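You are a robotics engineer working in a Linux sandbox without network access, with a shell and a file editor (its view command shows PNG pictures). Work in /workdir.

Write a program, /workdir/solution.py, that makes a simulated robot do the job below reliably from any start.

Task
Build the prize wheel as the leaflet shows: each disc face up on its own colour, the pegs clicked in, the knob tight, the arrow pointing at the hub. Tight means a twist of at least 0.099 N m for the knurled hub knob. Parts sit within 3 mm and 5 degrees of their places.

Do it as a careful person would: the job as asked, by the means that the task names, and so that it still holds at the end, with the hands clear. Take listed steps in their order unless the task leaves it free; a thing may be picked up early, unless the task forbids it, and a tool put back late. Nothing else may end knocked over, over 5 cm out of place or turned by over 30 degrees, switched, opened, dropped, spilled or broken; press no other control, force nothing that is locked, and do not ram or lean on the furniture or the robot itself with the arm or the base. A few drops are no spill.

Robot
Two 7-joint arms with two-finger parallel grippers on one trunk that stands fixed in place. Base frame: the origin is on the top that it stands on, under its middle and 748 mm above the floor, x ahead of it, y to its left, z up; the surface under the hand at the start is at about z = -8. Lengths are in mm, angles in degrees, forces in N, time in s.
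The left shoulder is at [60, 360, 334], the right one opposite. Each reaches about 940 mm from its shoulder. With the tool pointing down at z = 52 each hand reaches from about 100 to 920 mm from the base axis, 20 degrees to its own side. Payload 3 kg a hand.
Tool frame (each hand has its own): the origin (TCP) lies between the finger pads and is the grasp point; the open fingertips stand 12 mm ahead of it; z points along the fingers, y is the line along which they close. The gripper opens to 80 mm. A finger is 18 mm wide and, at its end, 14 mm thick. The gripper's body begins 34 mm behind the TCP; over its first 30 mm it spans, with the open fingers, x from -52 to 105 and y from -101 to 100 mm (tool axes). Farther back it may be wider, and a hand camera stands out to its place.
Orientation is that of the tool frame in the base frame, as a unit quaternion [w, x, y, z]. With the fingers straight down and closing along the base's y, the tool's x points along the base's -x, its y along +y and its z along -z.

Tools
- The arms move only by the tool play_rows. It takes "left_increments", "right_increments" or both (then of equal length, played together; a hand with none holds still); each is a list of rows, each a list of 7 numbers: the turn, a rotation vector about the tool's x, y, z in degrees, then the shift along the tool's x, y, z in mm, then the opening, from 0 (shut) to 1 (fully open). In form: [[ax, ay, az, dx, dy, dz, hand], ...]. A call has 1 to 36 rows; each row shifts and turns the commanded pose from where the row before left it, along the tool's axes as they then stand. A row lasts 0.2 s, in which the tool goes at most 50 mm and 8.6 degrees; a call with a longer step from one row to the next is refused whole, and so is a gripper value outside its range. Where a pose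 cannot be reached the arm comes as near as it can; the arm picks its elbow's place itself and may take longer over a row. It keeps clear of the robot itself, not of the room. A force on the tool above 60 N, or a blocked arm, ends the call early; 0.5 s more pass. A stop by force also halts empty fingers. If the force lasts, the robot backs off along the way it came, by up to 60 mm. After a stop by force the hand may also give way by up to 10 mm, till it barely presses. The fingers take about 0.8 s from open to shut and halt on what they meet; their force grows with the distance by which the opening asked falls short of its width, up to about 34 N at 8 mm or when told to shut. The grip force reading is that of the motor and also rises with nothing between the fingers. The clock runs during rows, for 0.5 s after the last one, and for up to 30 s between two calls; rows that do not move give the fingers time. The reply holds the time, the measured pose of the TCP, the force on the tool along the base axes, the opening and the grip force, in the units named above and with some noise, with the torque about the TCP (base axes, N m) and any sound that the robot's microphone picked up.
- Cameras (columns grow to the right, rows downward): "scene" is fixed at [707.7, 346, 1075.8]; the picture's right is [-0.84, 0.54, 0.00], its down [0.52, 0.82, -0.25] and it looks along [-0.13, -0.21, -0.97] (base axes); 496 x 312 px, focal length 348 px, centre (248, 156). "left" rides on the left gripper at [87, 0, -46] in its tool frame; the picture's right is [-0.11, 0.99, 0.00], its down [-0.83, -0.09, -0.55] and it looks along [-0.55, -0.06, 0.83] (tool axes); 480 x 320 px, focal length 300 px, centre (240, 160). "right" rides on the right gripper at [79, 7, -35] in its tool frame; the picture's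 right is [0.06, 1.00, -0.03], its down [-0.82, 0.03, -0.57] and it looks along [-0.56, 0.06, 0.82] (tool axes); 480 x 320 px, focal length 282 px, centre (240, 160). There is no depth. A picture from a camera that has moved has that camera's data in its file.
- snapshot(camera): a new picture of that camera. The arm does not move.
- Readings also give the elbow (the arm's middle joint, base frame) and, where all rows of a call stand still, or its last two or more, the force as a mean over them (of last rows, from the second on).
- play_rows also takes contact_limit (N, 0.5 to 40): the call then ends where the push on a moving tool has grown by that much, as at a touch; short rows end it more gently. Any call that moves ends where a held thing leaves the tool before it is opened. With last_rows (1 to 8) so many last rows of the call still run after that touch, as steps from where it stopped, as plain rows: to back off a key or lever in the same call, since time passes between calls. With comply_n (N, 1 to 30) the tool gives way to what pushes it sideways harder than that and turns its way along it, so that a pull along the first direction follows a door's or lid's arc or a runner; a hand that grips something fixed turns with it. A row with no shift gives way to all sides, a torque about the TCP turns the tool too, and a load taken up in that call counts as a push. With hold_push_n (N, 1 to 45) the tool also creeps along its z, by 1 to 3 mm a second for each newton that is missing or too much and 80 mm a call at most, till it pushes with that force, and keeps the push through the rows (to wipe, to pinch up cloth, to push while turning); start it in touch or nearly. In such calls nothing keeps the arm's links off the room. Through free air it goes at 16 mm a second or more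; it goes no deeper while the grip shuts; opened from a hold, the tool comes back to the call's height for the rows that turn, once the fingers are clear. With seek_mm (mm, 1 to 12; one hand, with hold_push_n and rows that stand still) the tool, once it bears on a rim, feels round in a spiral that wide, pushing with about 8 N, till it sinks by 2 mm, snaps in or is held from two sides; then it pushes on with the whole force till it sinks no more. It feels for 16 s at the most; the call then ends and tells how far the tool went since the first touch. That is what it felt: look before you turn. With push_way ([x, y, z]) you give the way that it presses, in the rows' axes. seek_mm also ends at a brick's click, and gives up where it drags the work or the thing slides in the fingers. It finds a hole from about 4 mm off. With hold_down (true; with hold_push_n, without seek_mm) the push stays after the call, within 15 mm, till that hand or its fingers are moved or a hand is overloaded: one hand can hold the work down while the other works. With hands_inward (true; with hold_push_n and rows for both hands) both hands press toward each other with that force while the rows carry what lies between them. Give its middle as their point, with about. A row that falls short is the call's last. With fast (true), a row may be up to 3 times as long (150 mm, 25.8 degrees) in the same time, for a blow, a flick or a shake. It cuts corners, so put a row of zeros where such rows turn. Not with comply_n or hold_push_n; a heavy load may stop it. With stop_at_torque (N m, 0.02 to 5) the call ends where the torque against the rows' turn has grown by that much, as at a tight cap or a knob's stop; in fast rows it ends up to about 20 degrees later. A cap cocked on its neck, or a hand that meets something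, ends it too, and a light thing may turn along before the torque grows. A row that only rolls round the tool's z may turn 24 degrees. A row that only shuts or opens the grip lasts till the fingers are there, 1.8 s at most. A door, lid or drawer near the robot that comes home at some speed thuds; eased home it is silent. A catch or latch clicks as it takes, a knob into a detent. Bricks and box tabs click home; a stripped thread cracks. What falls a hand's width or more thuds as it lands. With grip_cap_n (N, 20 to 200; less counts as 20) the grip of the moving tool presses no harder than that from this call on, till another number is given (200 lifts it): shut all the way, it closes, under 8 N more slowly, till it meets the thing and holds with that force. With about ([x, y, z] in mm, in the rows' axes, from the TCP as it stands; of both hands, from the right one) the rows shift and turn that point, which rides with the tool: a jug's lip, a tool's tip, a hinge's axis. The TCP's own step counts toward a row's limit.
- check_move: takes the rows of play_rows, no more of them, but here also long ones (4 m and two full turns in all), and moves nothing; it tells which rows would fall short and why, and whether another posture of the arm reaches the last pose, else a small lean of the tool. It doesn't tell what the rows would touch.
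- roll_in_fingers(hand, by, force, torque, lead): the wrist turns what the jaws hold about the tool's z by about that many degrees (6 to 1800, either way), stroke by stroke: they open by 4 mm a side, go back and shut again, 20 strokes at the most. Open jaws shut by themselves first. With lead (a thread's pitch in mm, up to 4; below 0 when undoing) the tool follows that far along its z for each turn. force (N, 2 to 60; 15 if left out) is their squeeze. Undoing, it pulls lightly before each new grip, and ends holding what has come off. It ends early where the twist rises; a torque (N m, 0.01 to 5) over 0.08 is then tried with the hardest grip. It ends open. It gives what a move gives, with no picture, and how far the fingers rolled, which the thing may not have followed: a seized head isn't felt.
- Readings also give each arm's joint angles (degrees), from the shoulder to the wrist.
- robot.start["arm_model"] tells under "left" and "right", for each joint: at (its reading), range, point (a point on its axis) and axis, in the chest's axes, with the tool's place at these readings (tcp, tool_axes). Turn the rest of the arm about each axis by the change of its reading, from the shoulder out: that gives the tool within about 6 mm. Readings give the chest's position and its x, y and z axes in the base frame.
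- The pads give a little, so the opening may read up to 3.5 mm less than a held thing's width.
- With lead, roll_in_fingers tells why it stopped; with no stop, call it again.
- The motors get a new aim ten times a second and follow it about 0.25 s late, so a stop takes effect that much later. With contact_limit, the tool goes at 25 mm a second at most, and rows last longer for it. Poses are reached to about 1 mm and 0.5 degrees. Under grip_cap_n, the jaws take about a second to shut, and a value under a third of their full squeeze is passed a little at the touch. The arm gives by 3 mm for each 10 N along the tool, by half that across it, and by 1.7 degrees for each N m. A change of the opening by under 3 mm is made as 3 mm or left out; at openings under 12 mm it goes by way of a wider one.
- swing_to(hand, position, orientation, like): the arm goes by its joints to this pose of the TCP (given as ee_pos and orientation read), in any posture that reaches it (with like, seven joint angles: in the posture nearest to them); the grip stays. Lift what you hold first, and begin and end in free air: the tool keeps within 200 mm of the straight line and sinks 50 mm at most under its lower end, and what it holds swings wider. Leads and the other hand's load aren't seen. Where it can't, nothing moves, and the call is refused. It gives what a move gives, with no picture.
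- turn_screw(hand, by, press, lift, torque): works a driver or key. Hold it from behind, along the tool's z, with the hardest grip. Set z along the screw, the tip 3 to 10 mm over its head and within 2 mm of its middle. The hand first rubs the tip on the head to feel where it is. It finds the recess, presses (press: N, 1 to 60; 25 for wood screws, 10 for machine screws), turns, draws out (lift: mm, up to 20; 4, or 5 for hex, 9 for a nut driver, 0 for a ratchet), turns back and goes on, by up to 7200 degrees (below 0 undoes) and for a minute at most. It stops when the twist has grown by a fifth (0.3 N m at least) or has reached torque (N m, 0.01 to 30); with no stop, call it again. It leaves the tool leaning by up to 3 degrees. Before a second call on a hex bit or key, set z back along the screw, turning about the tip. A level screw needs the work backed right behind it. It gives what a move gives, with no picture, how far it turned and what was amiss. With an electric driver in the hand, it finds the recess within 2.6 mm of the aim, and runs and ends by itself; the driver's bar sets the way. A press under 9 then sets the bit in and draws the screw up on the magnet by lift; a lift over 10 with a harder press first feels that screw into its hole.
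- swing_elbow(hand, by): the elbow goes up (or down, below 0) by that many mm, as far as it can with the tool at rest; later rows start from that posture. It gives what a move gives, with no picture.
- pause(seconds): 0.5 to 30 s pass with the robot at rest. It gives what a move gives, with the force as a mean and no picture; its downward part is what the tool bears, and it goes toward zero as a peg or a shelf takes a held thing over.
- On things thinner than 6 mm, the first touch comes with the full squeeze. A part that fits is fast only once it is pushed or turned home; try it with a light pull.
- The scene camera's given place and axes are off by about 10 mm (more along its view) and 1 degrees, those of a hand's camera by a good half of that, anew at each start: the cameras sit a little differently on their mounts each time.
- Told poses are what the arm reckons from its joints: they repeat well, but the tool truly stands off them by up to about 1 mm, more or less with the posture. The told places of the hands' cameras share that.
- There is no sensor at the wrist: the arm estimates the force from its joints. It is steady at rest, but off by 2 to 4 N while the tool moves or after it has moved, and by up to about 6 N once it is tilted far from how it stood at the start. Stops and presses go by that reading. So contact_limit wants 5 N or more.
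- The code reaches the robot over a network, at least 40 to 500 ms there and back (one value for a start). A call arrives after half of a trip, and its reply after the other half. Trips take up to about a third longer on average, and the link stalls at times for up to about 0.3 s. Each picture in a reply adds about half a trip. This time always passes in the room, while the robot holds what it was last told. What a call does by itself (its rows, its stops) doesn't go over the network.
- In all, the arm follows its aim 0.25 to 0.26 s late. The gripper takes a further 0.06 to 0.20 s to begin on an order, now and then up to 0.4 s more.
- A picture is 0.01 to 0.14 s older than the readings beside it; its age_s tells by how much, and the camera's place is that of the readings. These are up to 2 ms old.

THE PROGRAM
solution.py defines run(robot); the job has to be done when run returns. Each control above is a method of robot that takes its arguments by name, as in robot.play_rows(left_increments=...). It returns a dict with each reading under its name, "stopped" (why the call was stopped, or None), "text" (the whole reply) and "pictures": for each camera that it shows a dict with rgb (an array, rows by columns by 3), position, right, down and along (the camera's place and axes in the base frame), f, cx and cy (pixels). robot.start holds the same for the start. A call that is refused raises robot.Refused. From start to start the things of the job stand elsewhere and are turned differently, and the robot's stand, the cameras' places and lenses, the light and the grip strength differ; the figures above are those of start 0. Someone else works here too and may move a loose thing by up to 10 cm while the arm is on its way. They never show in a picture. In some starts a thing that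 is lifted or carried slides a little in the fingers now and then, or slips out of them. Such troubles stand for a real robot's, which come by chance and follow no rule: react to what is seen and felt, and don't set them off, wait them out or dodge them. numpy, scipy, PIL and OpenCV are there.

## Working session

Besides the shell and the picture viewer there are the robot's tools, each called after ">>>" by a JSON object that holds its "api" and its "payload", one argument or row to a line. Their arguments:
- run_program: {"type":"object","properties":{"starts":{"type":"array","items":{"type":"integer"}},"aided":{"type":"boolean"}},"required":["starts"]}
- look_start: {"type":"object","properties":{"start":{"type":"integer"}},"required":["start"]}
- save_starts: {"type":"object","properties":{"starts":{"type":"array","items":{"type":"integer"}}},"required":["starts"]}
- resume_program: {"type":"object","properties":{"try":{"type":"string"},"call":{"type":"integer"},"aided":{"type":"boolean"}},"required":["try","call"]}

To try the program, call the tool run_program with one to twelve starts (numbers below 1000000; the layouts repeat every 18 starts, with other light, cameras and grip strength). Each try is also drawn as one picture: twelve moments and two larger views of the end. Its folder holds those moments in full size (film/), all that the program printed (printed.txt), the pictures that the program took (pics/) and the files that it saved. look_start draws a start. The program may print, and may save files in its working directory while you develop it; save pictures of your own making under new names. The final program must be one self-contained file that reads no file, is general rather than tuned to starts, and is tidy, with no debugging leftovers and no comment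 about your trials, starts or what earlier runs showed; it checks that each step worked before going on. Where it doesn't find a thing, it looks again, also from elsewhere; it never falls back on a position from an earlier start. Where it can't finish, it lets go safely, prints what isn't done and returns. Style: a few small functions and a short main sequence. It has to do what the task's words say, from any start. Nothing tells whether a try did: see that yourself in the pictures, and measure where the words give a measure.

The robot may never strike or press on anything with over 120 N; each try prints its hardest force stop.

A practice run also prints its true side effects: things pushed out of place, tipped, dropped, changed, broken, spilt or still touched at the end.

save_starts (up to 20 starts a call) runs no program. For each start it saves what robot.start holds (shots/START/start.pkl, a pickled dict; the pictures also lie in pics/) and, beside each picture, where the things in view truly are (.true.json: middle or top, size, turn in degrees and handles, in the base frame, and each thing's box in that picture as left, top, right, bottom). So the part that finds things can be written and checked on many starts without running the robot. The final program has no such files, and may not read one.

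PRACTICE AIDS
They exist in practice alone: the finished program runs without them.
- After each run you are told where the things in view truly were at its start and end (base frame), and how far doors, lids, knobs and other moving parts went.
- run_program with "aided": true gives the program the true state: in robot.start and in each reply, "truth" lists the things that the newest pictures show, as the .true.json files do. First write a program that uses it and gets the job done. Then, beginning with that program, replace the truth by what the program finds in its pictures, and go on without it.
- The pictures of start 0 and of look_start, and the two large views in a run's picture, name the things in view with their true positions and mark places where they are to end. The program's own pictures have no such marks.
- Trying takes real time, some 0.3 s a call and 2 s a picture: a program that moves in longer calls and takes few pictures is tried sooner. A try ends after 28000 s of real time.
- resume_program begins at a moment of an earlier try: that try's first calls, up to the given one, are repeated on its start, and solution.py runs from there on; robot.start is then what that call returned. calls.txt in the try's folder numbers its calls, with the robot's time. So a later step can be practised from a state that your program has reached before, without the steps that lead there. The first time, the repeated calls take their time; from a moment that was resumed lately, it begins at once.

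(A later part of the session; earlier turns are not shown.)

```bash
cd /workdir && cat src/d_vision.py src/e_hand.py
```

```text
# ---------------------------------------------------------------- vision

class Lens:
    """How a hand's camera truly sits, against where it is told to be."""
    error = np.eye(4)


def camera_pose(picture):
    pose = shift(picture["position"])
    pose[:3, :3] = Rotation.from_matrix(np.c_[picture["right"], picture["down"], picture["along"]]).as_matrix()
    return pose


class View:
    """A picture from a hand's camera. blockers are clouds of points that stand in its way."""

    def __init__(self, picture, told, lens, blockers):
        self.rgb = picture["rgb"].astype(np.float32)
        self.told, self.lens, self.focal = told, lens, picture["f"]
        self.intrinsics = np.array([[self.focal, 0, picture["cx"] - .5], [0, self.focal, picture["cy"] - .5], Z])
        self.free = np.zeros(self.rgb.shape[:2], np.float32)
        self.free[3:-3, 3:-3] = 1
        for cloud in blockers:
            hull = cv2.convexHull(self.pixels(cloud).astype(np.int32))
            cv2.fillConvexPoly(self.free, hull, 0)
            cv2.polylines(self.free, [hull], True, 0, 9)

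    @property
    def pose(self):
        return self.told @ self.lens.error

    def pixels(self, points, change=np.eye(4)):
        matrix = self.intrinsics @ inverse(self.pose @ change)[:3]
        return cv2.perspectiveTransform(points.reshape(1, -1, 3), matrix).reshape(*points.shape[:-1], 2)

    def outline(self, thing, fine=False):
        """Points on the thing's edges in sight, their pixels, the outward normals there, and their weights."""
        rows = thing.edges(self.pose[:3, 3], fine)
        pixels, along, out = (self.pixels(thing.at(rows[:, :3] + .1 * step)) for step in (0, rows[:, 3:6], rows[:, 6:9]))
        normals = unit(along - pixels)[:, ::-1] * [1, -1]
        normals *= np.sign(((out - pixels) * normals).sum(1, keepdims=True))
        return rows[:, :3], pixels, normals, np.linalg.norm(along - pixels, axis=1) * (CREASE + (1 - CREASE) * rows[:, 9])

    @functools.lru_cache(10)
    def toned(self, tone):
        return blurred(tone(self.rgb), .6)

    @functools.lru_cache(20)
    def field(self, tone, blur):
        """For each pixel: how a sharp edge there runs, whatever its contrast, and whether it is in sight."""
        down, right = np.gradient(blurred(self.toned(tone), .7) - blurred(self.toned(tone), 4), axis=(0, 1))
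        slope = (right + 1j * down).astype(np.complex64)
        run = (slope * (slope if tone is colour else -abs(slope))).mean(-1)
        field = blurred(np.dstack([run.real, run.imag, (abs(slope) ** 2).mean(-1)]), blur)
        field[..., 2] = ndimage.maximum_filter(field[..., 2], int(2 * blur) * 2 + 3) + FAINT / blur
        return field * (self.free / field[..., 2])[..., None]


FAINT, CREASE, RING, EMBLEM, DARK, LIGHT = 8, .5, .7, 72, 22, 35


def blurred(image, spread):
    return cv2.GaussianBlur(image, (0, 0), spread).reshape(image.shape)


def sample(image, pixels):
    flat = pixels.reshape(-1, pixels.shape[-2], 2).astype(np.float32)
    return cv2.remap(image, flat, None, cv2.INTER_LINEAR).reshape(*pixels.shape[:-1], -1)


def support(thing, views, offsets=np.zeros(3), blur=0):
    """The share of the thing's edges that the views bear out, if it is shifted by each offset; blur is in mm."""
    total = count = full = 0
    for view in views:
        points, _, normals, weights = view.outline(thing, fine=not blur)
        run = weights * (normals @ [1, 1j]) ** (2 if thing.part.tone is colour else 1)
        spread = np.clip(round(blur * view.focal / np.linalg.norm(view.pose[:3, 3] - thing.place)), .7, 6)
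        shifted = (np.tile(offsets, len(points)) + thing.at(points).ravel()).reshape(*offsets.shape[:-1], -1, 3)
        field = sample(view.field(thing.part.tone, spread), view.pixels(shifted)).reshape(*offsets.shape[:-1], -1)
        total = total + field @ np.c_[run.real, run.imag, 0 * run.real].astype(np.float32).ravel()
        count, full = count + field[..., 2::3] @ weights, max(full, min(weights.sum(), 130 * np.median(weights)))
    return total / (np.maximum(count, .6 * full) + .1 * full)


def certainty(thing, views):
    """The thing's support, less what any long straight edge would give it."""
    scores = support(thing, views, np.vstack([np.zeros(3), at_height(polar(16, np.arange(0, 360, 6)), 0)]))
    return scores[0] - RING * max(0, np.minimum(scores[1:31], scores[31:]).max())


def less_ridges(scores, step):
    """The same for a grid of supports."""
    ways = np.unique(np.rint(polar(16 / step, np.arange(0, 180, 4))), axis=0)
    sides = [[ndimage.shift(scores, sign * way, order=0, cval=np.nan) for way in ways] for sign in (1, -1)]
    return scores - RING * np.fmax.reduce(np.fmin(*sides), initial=0)


def search(guesses, views, reach, step):
    """Shift each guess over a level grid; gives the support and the thing wherever it peaks, the best first."""
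    grid = np.arange(-(reach // step), reach // step + 1) * step
    offsets = at_height(np.stack(np.meshgrid(grid, grid), -1), 0)
    found = []
    for guess in guesses:
        seeing = [view for view in views if sample(view.free, view.pixels(guess.place + offsets)).any()]
        if seeing:
            scores = support(guess, seeing, offsets, step / 2)
            if guess.part in RODS and reach > 32:
                scores = less_ridges(scores, step)
            peaks = (scores == ndimage.maximum_filter(scores, 5)) & (scores > max(.09, .7 * scores.max()))
            found += [(score, guess.after(shift(offset))) for score, offset in zip(scores[peaks], offsets[peaks])]
    return sorted(found, key=lambda pair: -pair[0])


def apart(found, gap, rivals=1):
    """Of things that stand closer together than the gap, keep only the first few."""
    kept = []
    for score, thing in found:
        if sum(np.linalg.norm((thing.middle - other.middle)[:2]) < gap for other in kept) < rivals:
            kept.append(thing)
            yield score, thing


def match(thing, view, width):
    """Pair the thing's edges with the picture's edges up to width pixels from them."""
    points, pixels, normals, _ = view.outline(thing, fine=width < 4)
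    steps = np.arange(-width - 1.25, width + 1.3, .25)
    across = pixels[:, None] + normals[:, None] * steps[:, None]
    tone = view.toned(thing.part.tone)
    profile = np.mean([sample(tone, across + k * normals[:, None, ::-1] * [1, -1]) for k in (-1, 0, 1)], 0)
    fall = ndimage.uniform_filter1d(profile[:, :-6] - profile[:, 6:], 3, 1)
    fall = np.sqrt((fall ** 2).mean(-1)) if thing.part.tone is colour else fall[..., 0]
    steps, before, here, after = steps[4:-4], fall[:, :-2], fall[:, 1:-1], fall[:, 2:]
    peaks = here * (here >= before) * (here > after)
    best = np.arange(len(points)), (peaks * np.exp(-(steps / width) ** 2)).argmax(1)
    offset = steps[best[1]] + .125 * (after - before)[best] / np.maximum((2 * here - before - after)[best], 1e-6)
    good = (peaks[best] > 2.5) & (sample(view.free, across).min((1, 2)) > .5)
    return view, points[good], (pixels + normals * offset[:, None])[good], normals[good]


def adjust(thing, matches, slack, tolerance):
    """Move the thing onto its matched edges.

    slack tells how far each of these is likely to be off: x, y, z (mm), the turns about them (degrees)
    and, if given, the size (percent) and the same six of the camera.
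    """
    matches = [entry for entry in matches if len(entry[1])]
    if not matches:
        return thing
    slack = np.r_[slack, np.zeros(13 - len(slack)), .5]
    free = np.flatnonzero(slack)

    def changed(values):
        d = np.zeros(14)
        d[free] = values * slack[free]
        new = thing.after(shift(thing.place + d[:3]) @ turn(d[3:6]) @ shift(-thing.place))
        return replace(new, size=thing.size * (1 + d[6] / 100)), shift(d[7:10]) @ turn(d[10:13]), d[13]

    def misses(values):
        new, camera, swell = changed(values)
        return np.concatenate([((view.pixels(new.at(points), camera) - pixels) * normals).sum(1) + swell
                               for view, points, pixels, normals in matches])

    values, steps = np.zeros(len(free)), np.eye(len(free))
    for _ in range(2):
        miss = misses(values)
        slopes = np.array([misses(values + 1e-3 * step) - miss for step in steps]) / 1e-3
        miss -= values @ slopes
        for _ in range(6):
            weighted = slopes / (tolerance ** 2 + (miss + values @ slopes) ** 2) * .5
            values = -np.linalg.solve(weighted @ slopes.T + steps, weighted @ miss)
    new, camera, _ = changed(values)
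    lens = matches[0][0].lens
    lens.error = lens.error @ camera
    return new


def fit(thing, views, slack, widths=(5, 4, 3, 2, 1.5)):
    for width in widths:
        thing = adjust(thing, [match(thing, view, width) for view in views], slack, width / 3)
    return thing


def best_fit(starts, views, slack):
    return max((fit(start, views, slack) for start in starts), key=lambda thing: support(thing, views))


def resting(part, size, places, more=()):
    return [Thing(part, shift(place), size).fitting(part, rest) for place in places for rest in (*part.rests, *more)]


def hunt(guesses, views, reach, step, slack, tries=3):
    """Search round the guesses and fit the best finds; gives them as search does, but with their certainty."""
    found = (pair for pair in search(guesses, views, reach, step) if has_its_colour(pair[1], views))
    fitted = [fit(thing, views, slack) for _, thing in itertools.islice(apart(found, 18, 3), tries)]
    return list(apart(sorted([(certainty(thing, views), thing) for thing in fitted], key=lambda pair: -pair[0]), 11))


def along_sight(view, point, shifts):
    return [point + unit(point - view.pose[:3, 3]) * by for by in shifts]


def calibrate(wheel, views, height_slack, size_slack):
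    """Find how the camera sits on its hand from views of the wheel, and with it the wheel's true pose."""
    matches = []
    for view in views:
        guesses = [wheel.after(shift(place - wheel.place)) for place in along_sight(view, wheel.place, range(-60, 61, 6))]
        for _, guess in search(guesses, [view], 36, 3)[:1]:
            alone = fit(guess, [view], (9, 9, 9, 2, 2, 3))
            matches += [match(alone, view, 2)] * bool(support(alone, [view]) > .3)
    expect(len(matches) >= 3, "the wheel is not seen well")
    slack = (20, 20, height_slack, 0, 0, 3, size_slack, 8, 8, 15, .7, .7, .7)
    for tolerance in 20, 3, 1:
        wheel = adjust(wheel, matches, slack, tolerance)
    return fit(wheel, views, slack, (3, 2, 2, 1.5))


def colours_at(points, views):
    return np.vstack([sample(view.rgb, view.pixels(points))[sample(view.free, view.pixels(points))[:, 0] > .5] for view in views])


def hue_at(points, views):
    """The hue there, in linear light so that glare leaves it alone."""
    colours = colours_at(points, views) ** 2.2
    return bearing_of(np.median(unit(colours @ polar(1, np.array([0, 120, 240]))), 0)) if len(colours) else np.nan


def has_its_colour(thing, views):
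    points = .6 * thing.at(thing.part.prisms[0].skin(3)) + .4 * thing.middle
    colours = colours_at(points, views)
    if thing.part.pale and 2 * np.sum(colours.min(1) > .33 * colours.max(1) + 15) <= len(colours):
        return False
    return thing.part.hues[0] <= hue_at(points, views) <= thing.part.hues[1]


def disc_hue(disc, views):
    return hue_at(disc.at(at_height(polar(19, np.arange(0, 360, 10)), 14.5)), views)


def field_hues(wheel, views):
    """The hues of the wheel's fields, from beside their rings."""
    spots = [np.vstack([polar(30, angle + np.arange(-15, 16, 5)), polar(95, angle + np.arange(-18, 19, 3))])
             for angle in range(0, 360, 60)]
    return np.array([hue_at(wheel.at(at_height(xy, 0)), views) for xy in spots])


def emblem(disc, views):
    """How much the middle of the disc's upper face stands out from its border; only its front bears an emblem."""
    middle, border = (colours_at(disc.at(at_height(polar(radii, np.arange(0, 3600, 37)), 15)), views)
                      for radii in (np.linspace(1, 9, 98), 19))
    return np.percentile((middle - np.median(border, 0)).max(1), 75) if len(middle) and len(border) else 0


def mouth_shade(peg, views):
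    """How light the mouth of the peg's socket looks; an empty one is dark."""
    colours = colours_at(peg.at(at_height(polar(1.3, np.arange(0, 360, 30)), -7.5)), views)
    return whiteness(colours).mean() if len(colours) else np.nan


def knurling(knob, views):
    """How much more ribbed the knob's side looks than its two faces."""
    around, sums = polar(1, np.arange(0, 360, 3)), np.ones((2, 2))
    bands = [((1, 0), [(15.7, z) for z in (2, 5, 8, 11)]), ((.8, .6), [(14.8, 14), (13.5, 16)])]
    bands += [((0, 1), [(r, 17)]) for r in (4, 8, 11)] + [((0, -1), [(r, 0)]) for r in (7.5, 11, 14)]
    for view, ((out, up), rings) in itertools.product(views, bands):
        seen = len(rings) * (at_height(out * around, up) @ unit(knob.local(view.pose[:3, 3])) > .2)
        shades = sample(view.toned(shade), view.pixels(knob.at([at_height(r * around, z) for r, z in rings]))).mean((0, 2))
        sums[int(out > 0)] += abs(shades - np.roll(shades, 2)) @ seen, seen.sum()
    faces, side = sums[:, 0] / sums[:, 1]
    return (side - faces) / (side + faces + .02)


def knob_as_it_lies(level, views):
    """The knob's outline is nearly round, so its knurling has to tell how it is tipped."""
    def changed(values):
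        return level.tipped(6 * values[:2]).after(shift(values[2:]))

    def misfit(values):
        return -knurling(changed(values), views) - support(changed(values), views) / 2

    start = min((np.r_[polar(angle / 6, way), 0, 0, 0] for angle in range(0, 181, 20) for way in range(0, 360, 24)), key=misfit)
    best = minimize(misfit, start, method="Nelder-Mead", options=dict(initial_simplex=start + 1.5 * np.eye(6, 5), maxfev=200))
    return level if misfit(0 * start) < best.fun + .12 else changed(best.x)


def is_face_down(thing, views):
    """A disc then shows no emblem; a thing that stands on edge counts as such until it lies."""
    if thing.lying:
        return thing.part not in RODS
    return emblem(thing, views) < EMBLEM if thing.part is DISC else thing.tilt > 90


# ---------------------------------------------------------------- the hands

STILL = np.zeros(6)
FINGERTIP = 12
FINGER = np.array([(x, share * np.interp(z, (-22, -6), (25, 14)), z) for x in np.linspace(-9, 9, 5)
                   for share in np.linspace(0, 1, 4) for z in (-34, -22, -14, -6, 2, 7, FINGERTIP)])


def raised(pose, by, up=Z):
    return shift(by * up) @ pose


def difference(pose, other):
    """How far apart two poses are, a degree counting as two millimetres."""
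    return np.linalg.norm((pose - other)[:3] * [81, 81, 81, 1])


def likeness(pose, other):
    """How much two poses of the tool are the same, above all in where the fingers stand."""
    fingers_apart = np.linalg.norm((pose - other)[:3, 3]) + 30 * np.linalg.norm(np.cross(pose[:3, 1], other[:3, 1]))
    return 2 * np.exp(-fingers_apart / 15) + np.exp(-difference(pose, other) / 25)


def box(low, high, gap):
    return np.array(list(itertools.product(*(np.linspace(a, b, int((b - a) / gap) + 2) for a, b in zip(low, high)))))


def rows_through(poses, stride, spin):
    rows = []
    for start, end in zip(poses, poses[1:]):
        angles, offset = turn_of(inverse(start) @ end), (end - start)[:3, 3]
        count = int(np.ceil(max(np.linalg.norm(offset) / stride, np.linalg.norm(angles) / spin) - 1e-4))
        rows += [np.r_[angles, offset @ (start @ turn(angles * k / count))[:3, :3]] / count for k in range(count)]
    return rows


class Hand:
    """An arm with its gripper and camera. held is the thing in its fingers, in the tool's frame."""

    def __init__(self, robot, side):
        self.robot, self.side, self.sign = robot, side, 1 if side == "left" else -1
        self.opening, self.held, self.first_width, self.heard, self.lens = 80, None, 0, "", Lens()
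        self.read(robot.start)
        self.mount = inverse(self.pose) @ camera_pose(robot.start["pictures"][side])
        self.joints = Joints(robot.start["arm_model"][side], shift(robot.start["chest position"]))

    def read(self, reply):
        self.pose = shift(reply[self.side + "_ee_pos"])
        self.pose[:3, :3] = Rotation.from_quat(np.roll(reply[self.side + "_orientation"], -1)).as_matrix()
        self.angles, self.force = np.array(reply[self.side + "_joint angles"]), np.array(reply[self.side + "_ft_force"])
        self.width = reply[self.side + "_gripper_width"]

    def call(self, control, **arguments):
        try:
            reply = getattr(self.robot, control)(**arguments)
        except self.robot.Refused as refusal:
            raise Mishap(str(refusal)) from None
        self.read(reply)
        self.heard += reply.get("heard") or ""
        return reply

    def play(self, rows=(), **options):
        rows = rows or [STILL]
        for first in range(0, len(rows), 36):
            increments = [[*map(float, row), self.opening / 80] for row in rows[first:first + 36]]
            reply = self.call("play_rows", **{self.side + "_increments": increments}, **options)
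            if self.held and (self.width < 3 or "left the tool" in (reply["stopped"] or "")):
                held = self.held
                self.open(0)
                self.held = held if self.width > 3 else None
                raise Slip(f"the {held.part.name} slipped {'in' if self.held else 'out of'} the fingers")
            if reply["stopped"]:
                break
        return reply

    @property
    def span(self):
        return self.width if self.held else self.opening

    def load(self):
        return [self.held.skin] if self.held else []

    def fingers(self, width):
        return [(FINGER + Y * width / 2) * [1, sign, 1] for sign in (1, -1)]

    def body(self):
        camera = (self.mount @ self.lens.error)[:3, 3]
        return np.vstack([box((-21, -101, -90), (21, 101, -34), 22), box((-52, -17, -80), (-20, 17, -44), 20),
                          box(camera - (11, 25, 35), camera + (25, 25, -2), 20), box((-50, -50, -280), (50, 50, -110), 60)])

    def posture(self, goal):
        """The joint angles in which the arm best reaches the goal, or None."""
        seeds = [(-20 * self.sign, 10, 0, 120, 0, 50, wrist) for wrist in (-140, 40)]
        found = [angles for angles in (self.joints.solve(goal, seed) for seed in seeds) if angles is not None]
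        return min(found, key=self.joints.strain, default=None)

    def unwind(self, height):
        """Rise to the height and bring the elbow back up."""
        pose = raised(self.pose, max(0, height - self.pose[2, 3]))
        angles = self.posture(pose)
        if angles is not None:
            self.move(pose, stride=50)
            with contextlib.suppress(Mishap):
                self.call("swing_to", hand=self.side, position=pose[:3, 3].tolist(), like=angles.tolist(),
                          orientation=np.roll(Rotation.from_matrix(pose[:3, :3]).as_quat(), 1).tolist())

    def path(self, goal):
        """Poses on the straight line to the goal that turn the way in which the joints can follow."""
        angles = self.posture(goal)
        expect(angles is not None, "a place is out of reach")
        count = int(max(np.linalg.norm((goal - self.pose)[:3, 3]) / 55, abs(angles - self.angles).max() / 15))
        poses = []
        for share in np.linspace(0, 1, count + 2)[1:-1]:
            poses.append(self.joints.forward(self.angles + share * (angles - self.angles))[0])
            poses[-1][:3, 3] = (self.pose + share * (goal - self.pose))[:3, 3]
        return [self.pose, *poses, goal]

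    def fly(self, path, heights):
        """Rise, follow the path no lower than the heights, and come down to its end."""
        above = [raised(pose, max(0, height - pose[2, 3])) for pose, height in zip(path, ndimage.maximum_filter1d(heights, 3))]
        legs = [path[0], above[0]], above, [above[-1], path[-1]]
        reply = self.play([row for leg in legs for row in rows_through(leg, 65, 22) + [STILL]] + [STILL], fast=True)
        expect(difference(self.pose, path[-1]) < 20, reply["stopped"] or "the arm fell short")

    def move(self, *poses, stride=25):
        self.play(rows_through([self.pose, *poses], stride, 8))

    def close_in(self, goal, up=Z):
        """Come down to the goal in short steps, each making up for most of what the last one missed."""
        self.move(raised(goal, 10.5, up), raised(goal, 8, up))
        for gap in 4, 0:
            miss = (goal - self.pose)[:3, 3] + gap * up
            aim = shift(.7 * miss + .3 * (miss @ up) * up) @ self.pose
            self.move(raised(aim, 2.5, up), aim)

    def short_of(self, goal, up=Z):
        return (self.pose - goal)[:3, 3] @ up

    def feel_to(self, goal, up=Z):
        """Go straight down as far as the goal, or until something is touched."""
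        self.play(rows_through([self.pose, raised(self.pose, -self.short_of(goal, up), up)], 2.5, 3), contact_limit=6)

    def ease_off(self, way=-Z):
        for _ in range(5):
            if self.force[2] > 7:
                self.move(raised(self.pose, .33 * self.force[2], -way))

    def seek(self, reach):
        self.play([STILL] * 7, hold_push_n=10, push_way=(-self.pose[2, :3]).tolist(), seek_mm=reach)
        self.ease_off()

    def click(self):
        """Press on, leaning to the shoulder as the arm gives outward; gives whether a snap was heard."""
        way, start = unit(at_height((self.joints.points[1] - self.pose[:3, 3])[:2] / 3000, -1)), self.pose
        for _ in range(14):
            if "snap" not in self.heard and self.force[2] < 47 and self.short_of(start) > -9:
                self.move(raised(self.pose, 3, way))
        self.ease_off(way)
        return "snap" in self.heard

    def open(self, width):
        self.opening, self.held = float(min(width, 80)), None
        self.play()
        if abs(self.width - self.opening) > 2:  # the fingers may have begun late
            self.play()

    def grip(self, thing):
        opening = self.opening
        self.open(0)
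        if self.width < .73 * thing.size * min(thing.part.width, np.ptp(thing.part.skin[:, 2])):
            self.open(opening)
            raise Mishap(f"the fingers shut without the {thing.part.name}")
        held = thing.after(inverse(self.pose))
        self.held = held.flipped() if held.tilt < 55 else held
        self.held.pose[1, 3], self.first_width = 0, self.width

    def snap(self):
        """A view past the fingers and what they hold, and the same view of the held thing in the tool's frame."""
        picture = self.robot.snapshot(camera=self.side)["pictures"][self.side]
        fingers = self.fingers(self.width)
        return (View(picture, camera_pose(picture), self.lens, [moved(self.pose, cloud) for cloud in fingers + self.load()]),
                View(picture, self.mount, self.lens, fingers))

    def viewpoint(self, target, distance, yaw, slant, roll):
        """The tool's pose in which its camera looks at the target."""
        camera = shift(target) @ turn(Z * yaw) @ turn(-Y * slant) @ shift(0, 0, distance) @ DOWN @ turn((90 + roll) * Z)
        return camera @ inverse(self.mount @ self.lens.error)
```

```bash
cd /workdir && cat src/f_bench.py src/g_skills.py
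```

```text
# ---------------------------------------------------------------- the bench

FLAT, FREE = (3, 3, 0, 0, 0, 8), (3, 3, 3, 10, 10, 8)
COLUMN = np.outer(range(-15, 50, 5), Z)
FRONT_RIGHT = (630, -330), (610, -180), (630, -40)
BACK_RIGHT = (420, -330), (440, -170), (450, 0)
FRONT_LEFT = (640, 180), (600, 310), (640, 450)
BACK_LEFT = (430, 220), (370, 350), (420, 470)


def leaflet_gaps(points):
    """The leaflet leans just in front of the trunk; how far the points are above its room, and how far beside it."""
    return points[:, 2] - np.interp(points[:, 0], (170, 330), (260, -30)), abs(points[:, 1] - 45) - 250


def reach_cost(hand, pose):
    """The strain on the joints, and how much the wrist would crowd the leaflet's top edge."""
    angles = hand.posture(pose)
    if angles is None:
        return np.inf
    wrist = hand.joints.forward(angles)[1][5]
    return hand.joints.strain(angles) + max(0, 140 - np.linalg.norm(wrist - np.clip(wrist, (0, -200, 0), (170, 290, 260)))) / 5


class Bench:
    """The hands and what is known of the things: fixtures by their names, and the parts that still lie about."""

    def __init__(self, robot):
        self.hands = self.left, self.right = Hand(robot, "left"), Hand(robot, "right")
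        self.robot, self.size, self.table, self.scene_error = robot, 1, 0, None
        self.fixed, self.loose, self.filled, self.tight = {}, [], {DISC: [], PEG: []}, False
        self.busy, self.doubt, self.hues = self.right, None, None
        self.chosen, self.failed, self.troubles, self.missed = [], [], [], set()

    def other(self, hand):
        return self.left if hand is self.right else self.right

    def hand_at(self, place):
        return self.left if place[1] > 60 and self.hues is not None else self.right

    def things(self):
        return [*self.fixed.values(), *self.loose]

    def empty(self, part):
        """The numbers of the wheel's seats that still lack this part."""
        return [k for k in range(6) if k not in self.filled[part]]

    def move_stand(self, spindle_xy, yaw=0):
        change = shift(spindle_xy, 0) @ turn(Z * yaw) @ shift(-self.fixed["spindle"].place[:2], 0)
        self.fixed = {name: thing if thing.part is BOARD else thing.after(change) for name, thing in self.fixed.items()}

    def gaps(self, points):
        """How far each point is from the nearest thing."""
        gaps = np.minimum(points[:, 2] - self.table, np.maximum(*leaflet_gaps(points)))
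        for thing in self.things():
            near = np.linalg.norm(points - thing.place, axis=1) < thing.part.radius + 30
            if near.any():
                gaps[near] = np.minimum(gaps[near], thing.distance(points[near]))
        return gaps

    def crowding(self, hand, pose, span):
        """By how many millimetres the hand would lack room."""
        fingers, body = (self.gaps(moved(pose, cloud)) for cloud in (np.vstack(hand.fingers(span)), hand.body()))
        return 2 * max(0, 2 - fingers.min()) + max(0, 6 - body.min()) + np.exp(-abs(fingers) / 5).mean() + np.exp(-abs(body) / 20).max()

    def choose(self, hand, poses, costs=0, spans=None):
        """The index of the pose that is in easy reach, has room, takes little turning and hasn't failed before."""
        costs = costs + np.array([(difference(pose, hand.pose) + difference(pose, shift(pose[:3, 3]) @ DOWN)) / 2500
                                  + sum(likeness(pose, other) for other in self.failed) for pose in poses])
        best, lowest = None, np.inf
        for index in np.argsort(costs):
            pose, cost = poses[index], costs[index]
            if cost < lowest:
                cost += self.crowding(hand, pose, spans[index] if spans else hand.span)
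            for height in 0, 60:
                if cost < lowest:
                    cost += reach_cost(hand, raised(pose, height)) / 2
            if cost < lowest:
                best, lowest = index, cost - .05
        expect(best is not None, "a place is out of reach")
        self.chosen.append(poses[best])
        return best

    def headroom(self, points):
        """How far the points stand above everything that is near them."""
        above, beside = leaflet_gaps(points)
        tops = np.maximum(self.table + 35, (points[:, 2] - above) * (beside < 0))
        for thing in self.things() + [piece for base in self.things() for piece in base.load]:
            for prism in thing.part.prisms:
                near = prism.outline.distance(thing.local(at_height(points[:, :2], thing.place[2]))[:, :2]) < 35
                near &= np.linalg.norm((points - thing.place)[:, :2], axis=1) < thing.part.radius + 35
                tops[near] = np.maximum(tops[near], thing.at(prism.skin())[:, 2].max())
        return (points[:, 2] - tops).min()

    def travel(self, hand, goal, alone=True):
        other = self.other(hand)
        if alone and other.sign * (other.pose - goal)[1, 3] < 380:
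            self.park(other)
        if abs(hand.angles[2]) > 30 and goal[2, 3] > self.table + 160:
            hand.unwind(self.table + 200)
        path = hand.path(goal)
        cloud = np.vstack([*hand.fingers(hand.span), hand.body(), *hand.load()])
        self.busy = hand
        hand.fly(path, [pose[2, 3] + 12 - self.headroom(moved(pose, cloud)) for pose in path])

    def park(self, hand):
        pose = shift(480, hand.sign * 470 + 60, 240) @ DOWN
        if difference(hand.pose, pose) > 20:
            self.travel(hand, pose, alone=False)

    def look(self, hand, target, distance, slant, yaw=0):
        """A view of the target, from as near to the given direction as the hand can get."""
        changes = np.array(list(itertools.product((0, 50, 100), range(-180, 180, 20), range(-80, 81, 40))))
        poses = [hand.viewpoint(target, distance + farther, yaw + aside, slant, roll) for farther, aside, roll in changes]
        self.travel(hand, poses[self.choose(hand, poses, abs(changes) @ [.03, .03, .004])])
        return hand.snap()[0]

    def look_round(self, hand, target, distance=185):
        """Two slanted views, from a side on which no fixture hides the target."""
        def hidden(yaws):
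            return sum(np.sum(thing.distance(target + at_height(polar(-26, yaws), 7)) < 2) for thing in self.fixed.values())

        sides = [np.array([-55, 55]) + yaw for yaw in sorted(range(-120, 121, 30), key=abs)]
        return [self.look(hand, target, distance, 38, yaw) for yaw in min(sides, key=hidden)]

    def bases(self):
        return [thing for thing in self.things() if thing.part in (STAND, WHEEL)]

    def levels(self, xy):
        return [np.r_[xy, self.table + height * self.size] for height in (0, 12.2)]

    def guesses(self, part, xy, reach):
        """How the part may rest near this spot; only one that went missing may have fallen, or be on the stand or the wheel."""
        levels = self.levels(xy)
        if part not in self.missed:
            return resting(part, self.size, levels)
        for base in self.bases():
            outside = base.part.prisms[0].outline.distance(base.local(levels[0])[:2])
            tops = range(0, 14 if self.filled[DISC] else 5, 13 if reach else 4) if base.part is WHEEL else (0,)
            if outside < reach + 1:
                levels = levels * bool(outside > -reach - 3) + [np.r_[xy, base.place[2] + top] for top in tops]
        return resting(part, self.size, levels, part.falls)

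    def is_loose(self, thing):
        """Whether a find rests on something, and is neither a picture in the leaflet nor a piece of what is built."""
        return ((thing.skin[:, 2].min() < self.table + 15 or self.gaps(thing.skin).min() < 5)
                and np.max(leaflet_gaps(thing.middle[None])) > -10
                and all(base.distance(thing.middle + COLUMN[3:]).min() > 1 for base in self.bases()))

    def is_new(self, thing, views):
        """Whether a find is a loose thing, and neither a known one over again nor an empty ring."""
        twins = [other for other in self.loose if other.part is thing.part]
        if thing.part is DISC and emblem(thing, views) < EMBLEM:
            twins += [self.fixed["wheel"].fitting(DISC, seat) for seat in SEATS[DISC]]
        return self.is_loose(thing) and all(twin.distance(thing.middle + COLUMN).min() > 1 for twin in twins)

    def distrust(self, thing):
        """How often, after a first time, something went wrong at the thing's place."""
        return max(0, sum(np.linalg.norm(spot - thing.middle[:2]) < 25 for spot in self.troubles) - 1)

    def scan(self, spots, parts, slant=5):
        """Look down on the spots and note the parts round them, and a board that was moved; gives the views."""
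        views = [self.look(self.hand_at(spot), (*spot, self.table), 275, slant) for spot in spots]
        for name, board in list(self.fixed.items()):
            if board.part is BOARD and np.linalg.norm(board.place[:2] - np.mean(spots, 0)) < 250 and support(board, views) < BOARD.sure:
                self.find_board(name, views, board.twisted(range(-30, 31, 2)), 120)
        low, high = np.min(spots, 0) - 90, np.max(spots, 0) + 90
        grid = list(itertools.product(*(np.linspace(a, b, int((b - a) / 88) + 2) for a, b in zip(low, high))))
        for part in parts:
            self.loose = [thing for thing in self.loose
                          if thing.part is not part or (thing.place[:2] < low).any() or (thing.place[:2] > high).any()]
            guesses = [guess for xy in grid for guess in self.guesses(part, xy, 45)]
            for score, thing in hunt(guesses, views, 45, 4.5 if part in (WHEEL, ARROW) else 2.5, FREE if part is WHEEL else FLAT, 40):
                if score > .75 * part.sure and self.is_new(thing, views):
                    self.loose.append(replace(thing, hue=disc_hue(thing, views), score=score))
        return views

    def find_board(self, name, views, guesses, reach):
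        for _, guess in search(guesses, views, reach, 4)[:1]:
            self.fixed[name] = fit(guess, views, (3, 3, 0, 0, 0, 2))

    def level_or_leaning(self, level, views):
        def merit(thing):
            return support(thing, views) / (1 + np.clip(-self.gaps(thing.skin).min() - 1, 0, 5) / 10)

        if level.part is KNOB:
            return knob_as_it_lies(level, views)
        guesses = [level.tipped(angles).after(shift(0, 0, height)) for height in (-5, 0, 5)
                   for angle in (12, 24, 36) for angles in polar(angle, np.arange(0, 360, 720 / angle))]
        starts = [level] + [guess for _, guess in search(guesses, views, 8, 2)[:8]]
        leaning = max((fit(start, views, FREE) for start in starts), key=merit)
        differs = abs(np.sort(leaning.skin[:, 2]) - np.sort(level.skin[:, 2])).max() > 3.5
        return leaning if differs and merit(leaning) > 1.1 * merit(level) else level

    def inspect(self, guess, views):
        """How the part truly lies, or None if it isn't there."""
        guesses = self.guesses(guess.part, guess.middle[:2], 0)
        found = [self.level_or_leaning(level, views) for tilt in (0, 90, 180)
                 for _, level in hunt([thing for thing in guesses if abs(thing.tilt - tilt) < 45], views, 20, 2, FLAT, 6)[:1]]
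        scores = [(certainty(thing, views) + knurling(thing, views)) / 3 if thing.part is KNOB else certainty(thing, views)
                  for thing in found] * np.array([self.is_loose(thing) for thing in found])
        if max(scores, default=0) < guess.part.sure:
            return None
        thing = found[np.argmax(scores)]
        return replace(thing, hue=disc_hue(thing, views), score=guess.score, face_down=is_face_down(thing, views))

    def forget_doubtful(self, guess, views):
        """Strike off the guess, and weak finds near it that its close views don't bear out; each part's best find stays."""
        surest = {thing.part: thing for thing in sorted(self.loose, key=lambda thing: thing.score)}
        self.loose.remove(guess)
        self.loose = [thing for thing in self.loose if thing.score > 1.3 * thing.part.sure or thing is surest[thing.part]
                      or np.linalg.norm(thing.middle - guess.middle) > 70 or certainty(thing, views) > .75 * thing.part.sure]

    def find(self, part, count=1):
        """Look until so many of the part are known; gives one, seen closely, and those views. What fell on the wheel comes first."""
        here = np.clip(self.fixed["stand"].place[:2] if self.doubt is None else self.doubt, (400, -400), (660, 500))
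        zones = [FRONT_RIGHT, BACK_RIGHT] + [FRONT_LEFT, BACK_LEFT] * (self.hues is not None)
        zones = sorted(zones, key=lambda zone: -np.linalg.norm(zone[1] - here)) + [here + polar(45, np.array([0, 120, 240]))]
        while True:
            known = [thing for thing in self.loose if thing.part is part]
            if self.doubt is not None or zones and sum(not self.distrust(thing) for thing in known) < count:
                self.doubt = None
                self.missed.add(part)
                self.scan(zones.pop(), [part], (15, 5, 25)[len(self.troubles) % 3])
                continue
            expect(known, f"no {part.name} is to be seen")
            guess = max(known, key=lambda thing: thing.score * (1 + (thing.place[2] > self.table + 33 and thing.score > 1.1 * part.sure))
                        - .1 * self.distrust(thing))
            views = self.look_round(self.hand_at(guess.place), guess.middle, 240 if part is WHEEL else 185)
            self.forget_doubtful(guess, views)
            thing = self.inspect(guess, views)
            if thing:
                return thing, views


# ---------------------------------------------------------------- taking and placing

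ABREAST = 9 + 3 + FINGERTIP  # how near one hand's grasp point may come to the other's, from the side


def lying_grip(thing, along, yaw):
    """The tool's pose over a lying thing; with no yaw, its head points away from the hand's camera."""
    axis = thing.pose[:3, 2]
    side = unit(np.cross(Z, axis))
    pose = shift(thing.middle)
    pose[:3, :3] = np.c_[axis, side, np.cross(axis, side)]
    return pose @ shift(along, 0, 7.8) @ turn(Z * yaw) @ DOWN


def grips_on(thing):
    """The ways to take the thing, each as the tool's pose, the opening and a cost."""
    width = thing.size * thing.part.width
    if not thing.lying:
        upright = thing.flipped() if thing.tilt > 90 else thing
        return [(upright.frame(grip), width + room, 3 * grip[2, 2] + abs(grip[0, 3]) / 20 - room / 12)
                for grip in thing.part.grips for room in (14, 6)]
    if thing.part not in RODS:
        by_rim = [(lying_grip(thing, 0, yaw) @ shift(-side * 10, 0, 5.5) @ turn(side * 45 * Y), width + room, -room / 12)
                  for side in (-1, 1) for yaw in (0, 180) for room in (14, 6)]
        return by_rim + [(lying_grip(thing, 0, yaw), 2 * thing.part.middle[2] + 12, 4) for yaw in (90, 270)]
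    ready = [(lying_grip(thing, 17 * thing.size - ABREAST, 0), width + room, 1 - room / 10) for room in (10, 4)]
    across = [(lying_grip(thing, along, yaw), width + 5, 2.5) for along in range(-9, 16, 3) for yaw in (0, 180)]
    askew = [(lying_grip(thing, 0, yaw) @ shift(aside * X), abs(polar(thing.size, yaw)) @ [12, 32] + 6, 3.2 + abs(aside) / 20)
             for yaw in range(0, 360, 10) for aside in range(-8, 9, 4)]
    return ready + across + askew * (thing.part is PEG)


def by_its_middle(held):
    """A grip at a thing's end only serves to move it to a better place."""
    return abs(held.local(np.zeros(3))[0]) < 15


def best_grip(bench, hand, thing, aim=None):
    """The best way to take the thing; with an aim, one that also lets the hand put it into that pose."""
    poses, openings, costs = zip(*grips_on(thing))
    if aim is not None:
        later = [aim @ inverse(thing.pose) @ pose for pose in poses]
        strains = np.array([min(9, reach_cost(hand, pose) + bench.crowding(hand, pose, openings[0])) for pose in later])
        firm = np.array([by_its_middle(thing.after(inverse(pose))) for pose in poses])
        costs = costs + np.where(firm, strains, strains[firm].min(initial=9) + 2)
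    index = bench.choose(hand, poses, costs, openings)
    return poses[index], openings[index]


def lift(hand, up=Z):
    """Lift the held thing clear; a peg that pulls the stand up with it is put back."""
    start = hand.pose
    hand.move(raised(start, 24, up), stride=8)
    if hand.held.part is PEG and hand.force[2] < -5.5:
        hand.move(start, stride=8)
        let_go(hand)
        raise Mishap("the peg is stuck in its socket")


def grasp(hand, thing, grip, depth, up=Z):
    hand.close_in(raised(grip, depth, up), up)
    hand.feel_to(grip, up)
    expect(hand.short_of(grip, up) < 3, f"the fingers met something beside the {thing.part.name}")
    hand.grip(thing)
    lift(hand, up)


def pick(bench, thing, views, aim=None):
    """Pick the thing up with the hand that has just looked at it."""
    hand = bench.busy
    grip, hand.opening = best_grip(bench, hand, thing, aim)
    expect(bench.crowding(hand, grip, hand.opening) < 25, f"the hand has no room to take the {thing.part.name}")
    up = Z if thing.lying else thing.pose[:3, 2] * np.sign(thing.pose[2, 2])
    depth = (thing.skin @ up).max() - (moved(grip, FINGER) @ up).min() + 3
    bench.loose.append(thing)
    bench.travel(hand, raised(grip, depth + 35, up))
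    bench.loose.remove(thing)
    view = hand.snap()[0]
    seen = fit(thing, views + [view, view], FLAT if thing.part.rests[1:] or thing.lying else FLAT[:2])
    share = .5 / (1 + 2 * len(bench.troubles))  # on a second go it may be partly hidden from here
    expect(support(seen, [view]) > share * support(thing, views), f"the {thing.part.name} is no longer where it was")
    grasp(hand, seen, seen.pose @ inverse(thing.pose) @ grip, depth, up)


def holder(bench):
    return next((hand for hand in bench.hands if hand.held), None)


def let_go(hand, rise=30):
    hand.open(hand.width + 9)
    hand.move(raised(hand.pose, rise))


def leave(bench, hand):
    """Let go of the held thing where it is, to take it anew."""
    bench.loose.append(replace(hand.held.after(hand.pose), score=1))
    let_go(hand)


def free_spot(bench, hand):
    """A level spot in the hand's reach, with room for what it holds and for the gripper above it."""
    patch = at_height(np.vstack([polar(r, np.arange(0, 360, 20)) for r in np.arange(10, hand.held.part.radius + 25, 12)]), 0)
    room = np.vstack([patch + 4 * Z, at_height(polar(125, np.arange(0, 360, 10)), 25)])
    spots = [spot for xy in itertools.product(range(420, 641, 20), range(-340, 461, 20)) if hand.sign * xy[1] > -100
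             for spot in bench.levels(xy)]
    return min(spots, key=lambda spot: np.linalg.norm(spot - hand.pose[:3, 3]) / 300
               + np.sum(bench.gaps(spot + room) < 3) + np.sum(bench.gaps(spot + patch - 4 * Z) > 0))


def lay_down(bench, hand):
    """Set the held thing down nearby, turned so that it is easily taken again."""
    held, spot = hand.held, free_spot(bench, hand)
    resting_grip = shift(0, 0, hand.load()[0][:, 2].max()) @ DOWN if held.lying else inverse(held.frame(inverse(held.part.rests[0])))
    poses = [shift(spot) @ pose @ resting_grip for pose in spun(15)]
    later = [min(bench.crowding(hand, grip, opening) + grip[0, 0] for grip, opening, _ in grips_on(held.after(pose))[:2])
             if held.lying else -2 * (pose @ held.pose)[0, 2] for pose in poses]
    goal = poses[bench.choose(hand, poses, 2 * np.array(later))]
    bench.travel(hand, raised(goal, 30))
    hand.feel_to(raised(goal, -15))
    leave(bench, hand)


def hand_over(bench, giver, tilt, spot):
    """The giver tilts the thing's top toward the other hand, which takes it from there."""
    taker, sign, held = bench.other(giver), giver.sign, giver.held
    reach = ABREAST + held.middle[0] if held.part in RODS else held.part.grips[0][2, 3] - held.part.middle[2]
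    offers = [shift(spot[0], spot[1] * sign, bench.table + spot[2] + more) @ turn(-tilt * sign * X) @ turn(-90 * sign * Z) @ DOWN
              for more in (0, 25, 55)]
    bench.travel(giver, offers[bench.choose(giver, offers, np.arange(3))], alone=False)
    meeting = giver.pose @ shift(held.middle) @ turn(2 * tilt * Y) @ turn(-90 * sign * Z) @ shift(-reach * Z)
    up, taker.opening = -meeting[:3, 2], giver.width + 15
    bench.travel(taker, raised(meeting, 65, up), alone=False)
    taker.close_in(raised(meeting, np.ptp(held.part.skin[:, 2]) / 2 - reach + 17, up), up)
    taker.feel_to(meeting, up)
    taker.grip(replace(held, pose=taker.pose @ shift(0, 0, reach + taker.short_of(meeting, up)) @ DOWN
                       @ shift(-held.size * held.part.middle), face_down=False))
    giver.open(giver.width + 15)
    taker.move(raised(taker.pose, 65, up))
    giver.move(giver.pose @ shift(-30 * Z))
    return taker


def first_to_move(bench, thing):
    """The thing itself or, where the fingers have no room round it, the neighbour that hems it in."""
    movable = [other for other in bench.loose if other.score > other.part.sure]
    movable += [other for base in bench.bases() for other in base.load if other.part is DISC and thing.place[2] > base.place[2]]
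    nearest = min(movable, key=lambda other: other.distance(thing.skin).min(), default=None)
    if not nearest or nearest.distance(thing.skin).min() > 18 or bench.crowding(bench.busy, *best_grip(bench, bench.busy, thing)) < 4:
        return thing
    bench.loose = [other for other in bench.loose if other is not nearest] + [thing]
    for base in bench.bases():
        base.load = [other for other in base.load if other is not nearest]
    return nearest


def take(bench, part, count=1, aim=None):
    """Gives the hand that holds one of the part, the right way up and from above."""
    for _ in range(5):
        if not holder(bench):
            thing, views = bench.find(part, count)
            first = first_to_move(bench, thing)
            pick(bench, first, views, aim if first is thing else None)
        hand = holder(bench)
        held = hand.held
        if held.part is part and part in RODS and held.lying:
            if held.pose[0, 2] < -.99 and held.middle[0] < -4:
                return hand_over(bench, hand, 45, (500, 300, 115))
        elif held.part is part and by_its_middle(held):
            if held.tilt > 170 and held.face_down:
                return hand_over(bench, hand, 90, (520, 130, 220))
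            if not held.face_down:
                return hand
        lay_down(bench, hand)
    raise Mishap(f"the {part.name} cannot be taken from above")


def hover(bench, hand, base, seats, height):
    """Carry the held thing over its seat on the base and look at both; gives the tool's pose in which it would sit."""
    goals = [base.frame(seat) @ inverse(hand.held.pose) for seat in seats]
    index = bench.choose(hand, goals)
    bench.travel(hand, raised(goals[index], height))
    if abs(hand.width - hand.first_width) > 1:
        raise Slip(f"the {hand.held.part.name} slid in the fingers")
    view, own = hand.snap()
    if hand.held.part is ARROW:
        hand.held = best_fit(hand.held.twisted(range(-15, 16, 5)), [own], (1, .5, 1, 0, 0, 6))
    elif hand.held.part is POST:
        hand.held = fit(hand.held, [own], (1, 1))
    if base.part is not POST and hand.held.part is not WHEEL:
        base = fit(base, [view], (2, 2, 0, 0, 0, 2 * (base.part is WHEEL)))
        expect(support(base, [view]) > .6 * base.part.sure, f"the {base.part.name} is no longer where it was")
    return base.frame(seats[index]) @ inverse(hand.held.pose)


def lower(hand, goal, entry):
    """Come down on the goal from above its entry; gives by how much the tool stops above it."""
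    hand.close_in(raised(goal, entry + 3))
    hand.heard = ""
    hand.feel_to(raised(goal, -6))
    return hand.short_of(goal)


def seat(hand, goal, entry, play):
    """Lower the held thing into its seat, feeling for it where it lands on the rim, and let go."""
    lower(hand, goal, entry)
    for reach in 2, 4:
        if hand.short_of(goal) > play:
            hand.feel_to(goal)
        if hand.short_of(goal) > play:
            hand.seek(reach)
    expect(abs(hand.short_of(goal)) < play, f"the {hand.held.part.name} did not go home")
    let_go(hand, 35)


def sits(thing, views):
    """Whether the views show the thing where it ought to be."""
    seen = fit(thing, views, (2, 2, 2))
    return np.linalg.norm(seen.place - thing.place) < 3 and certainty(seen, views) > .8 * thing.part.sure
```

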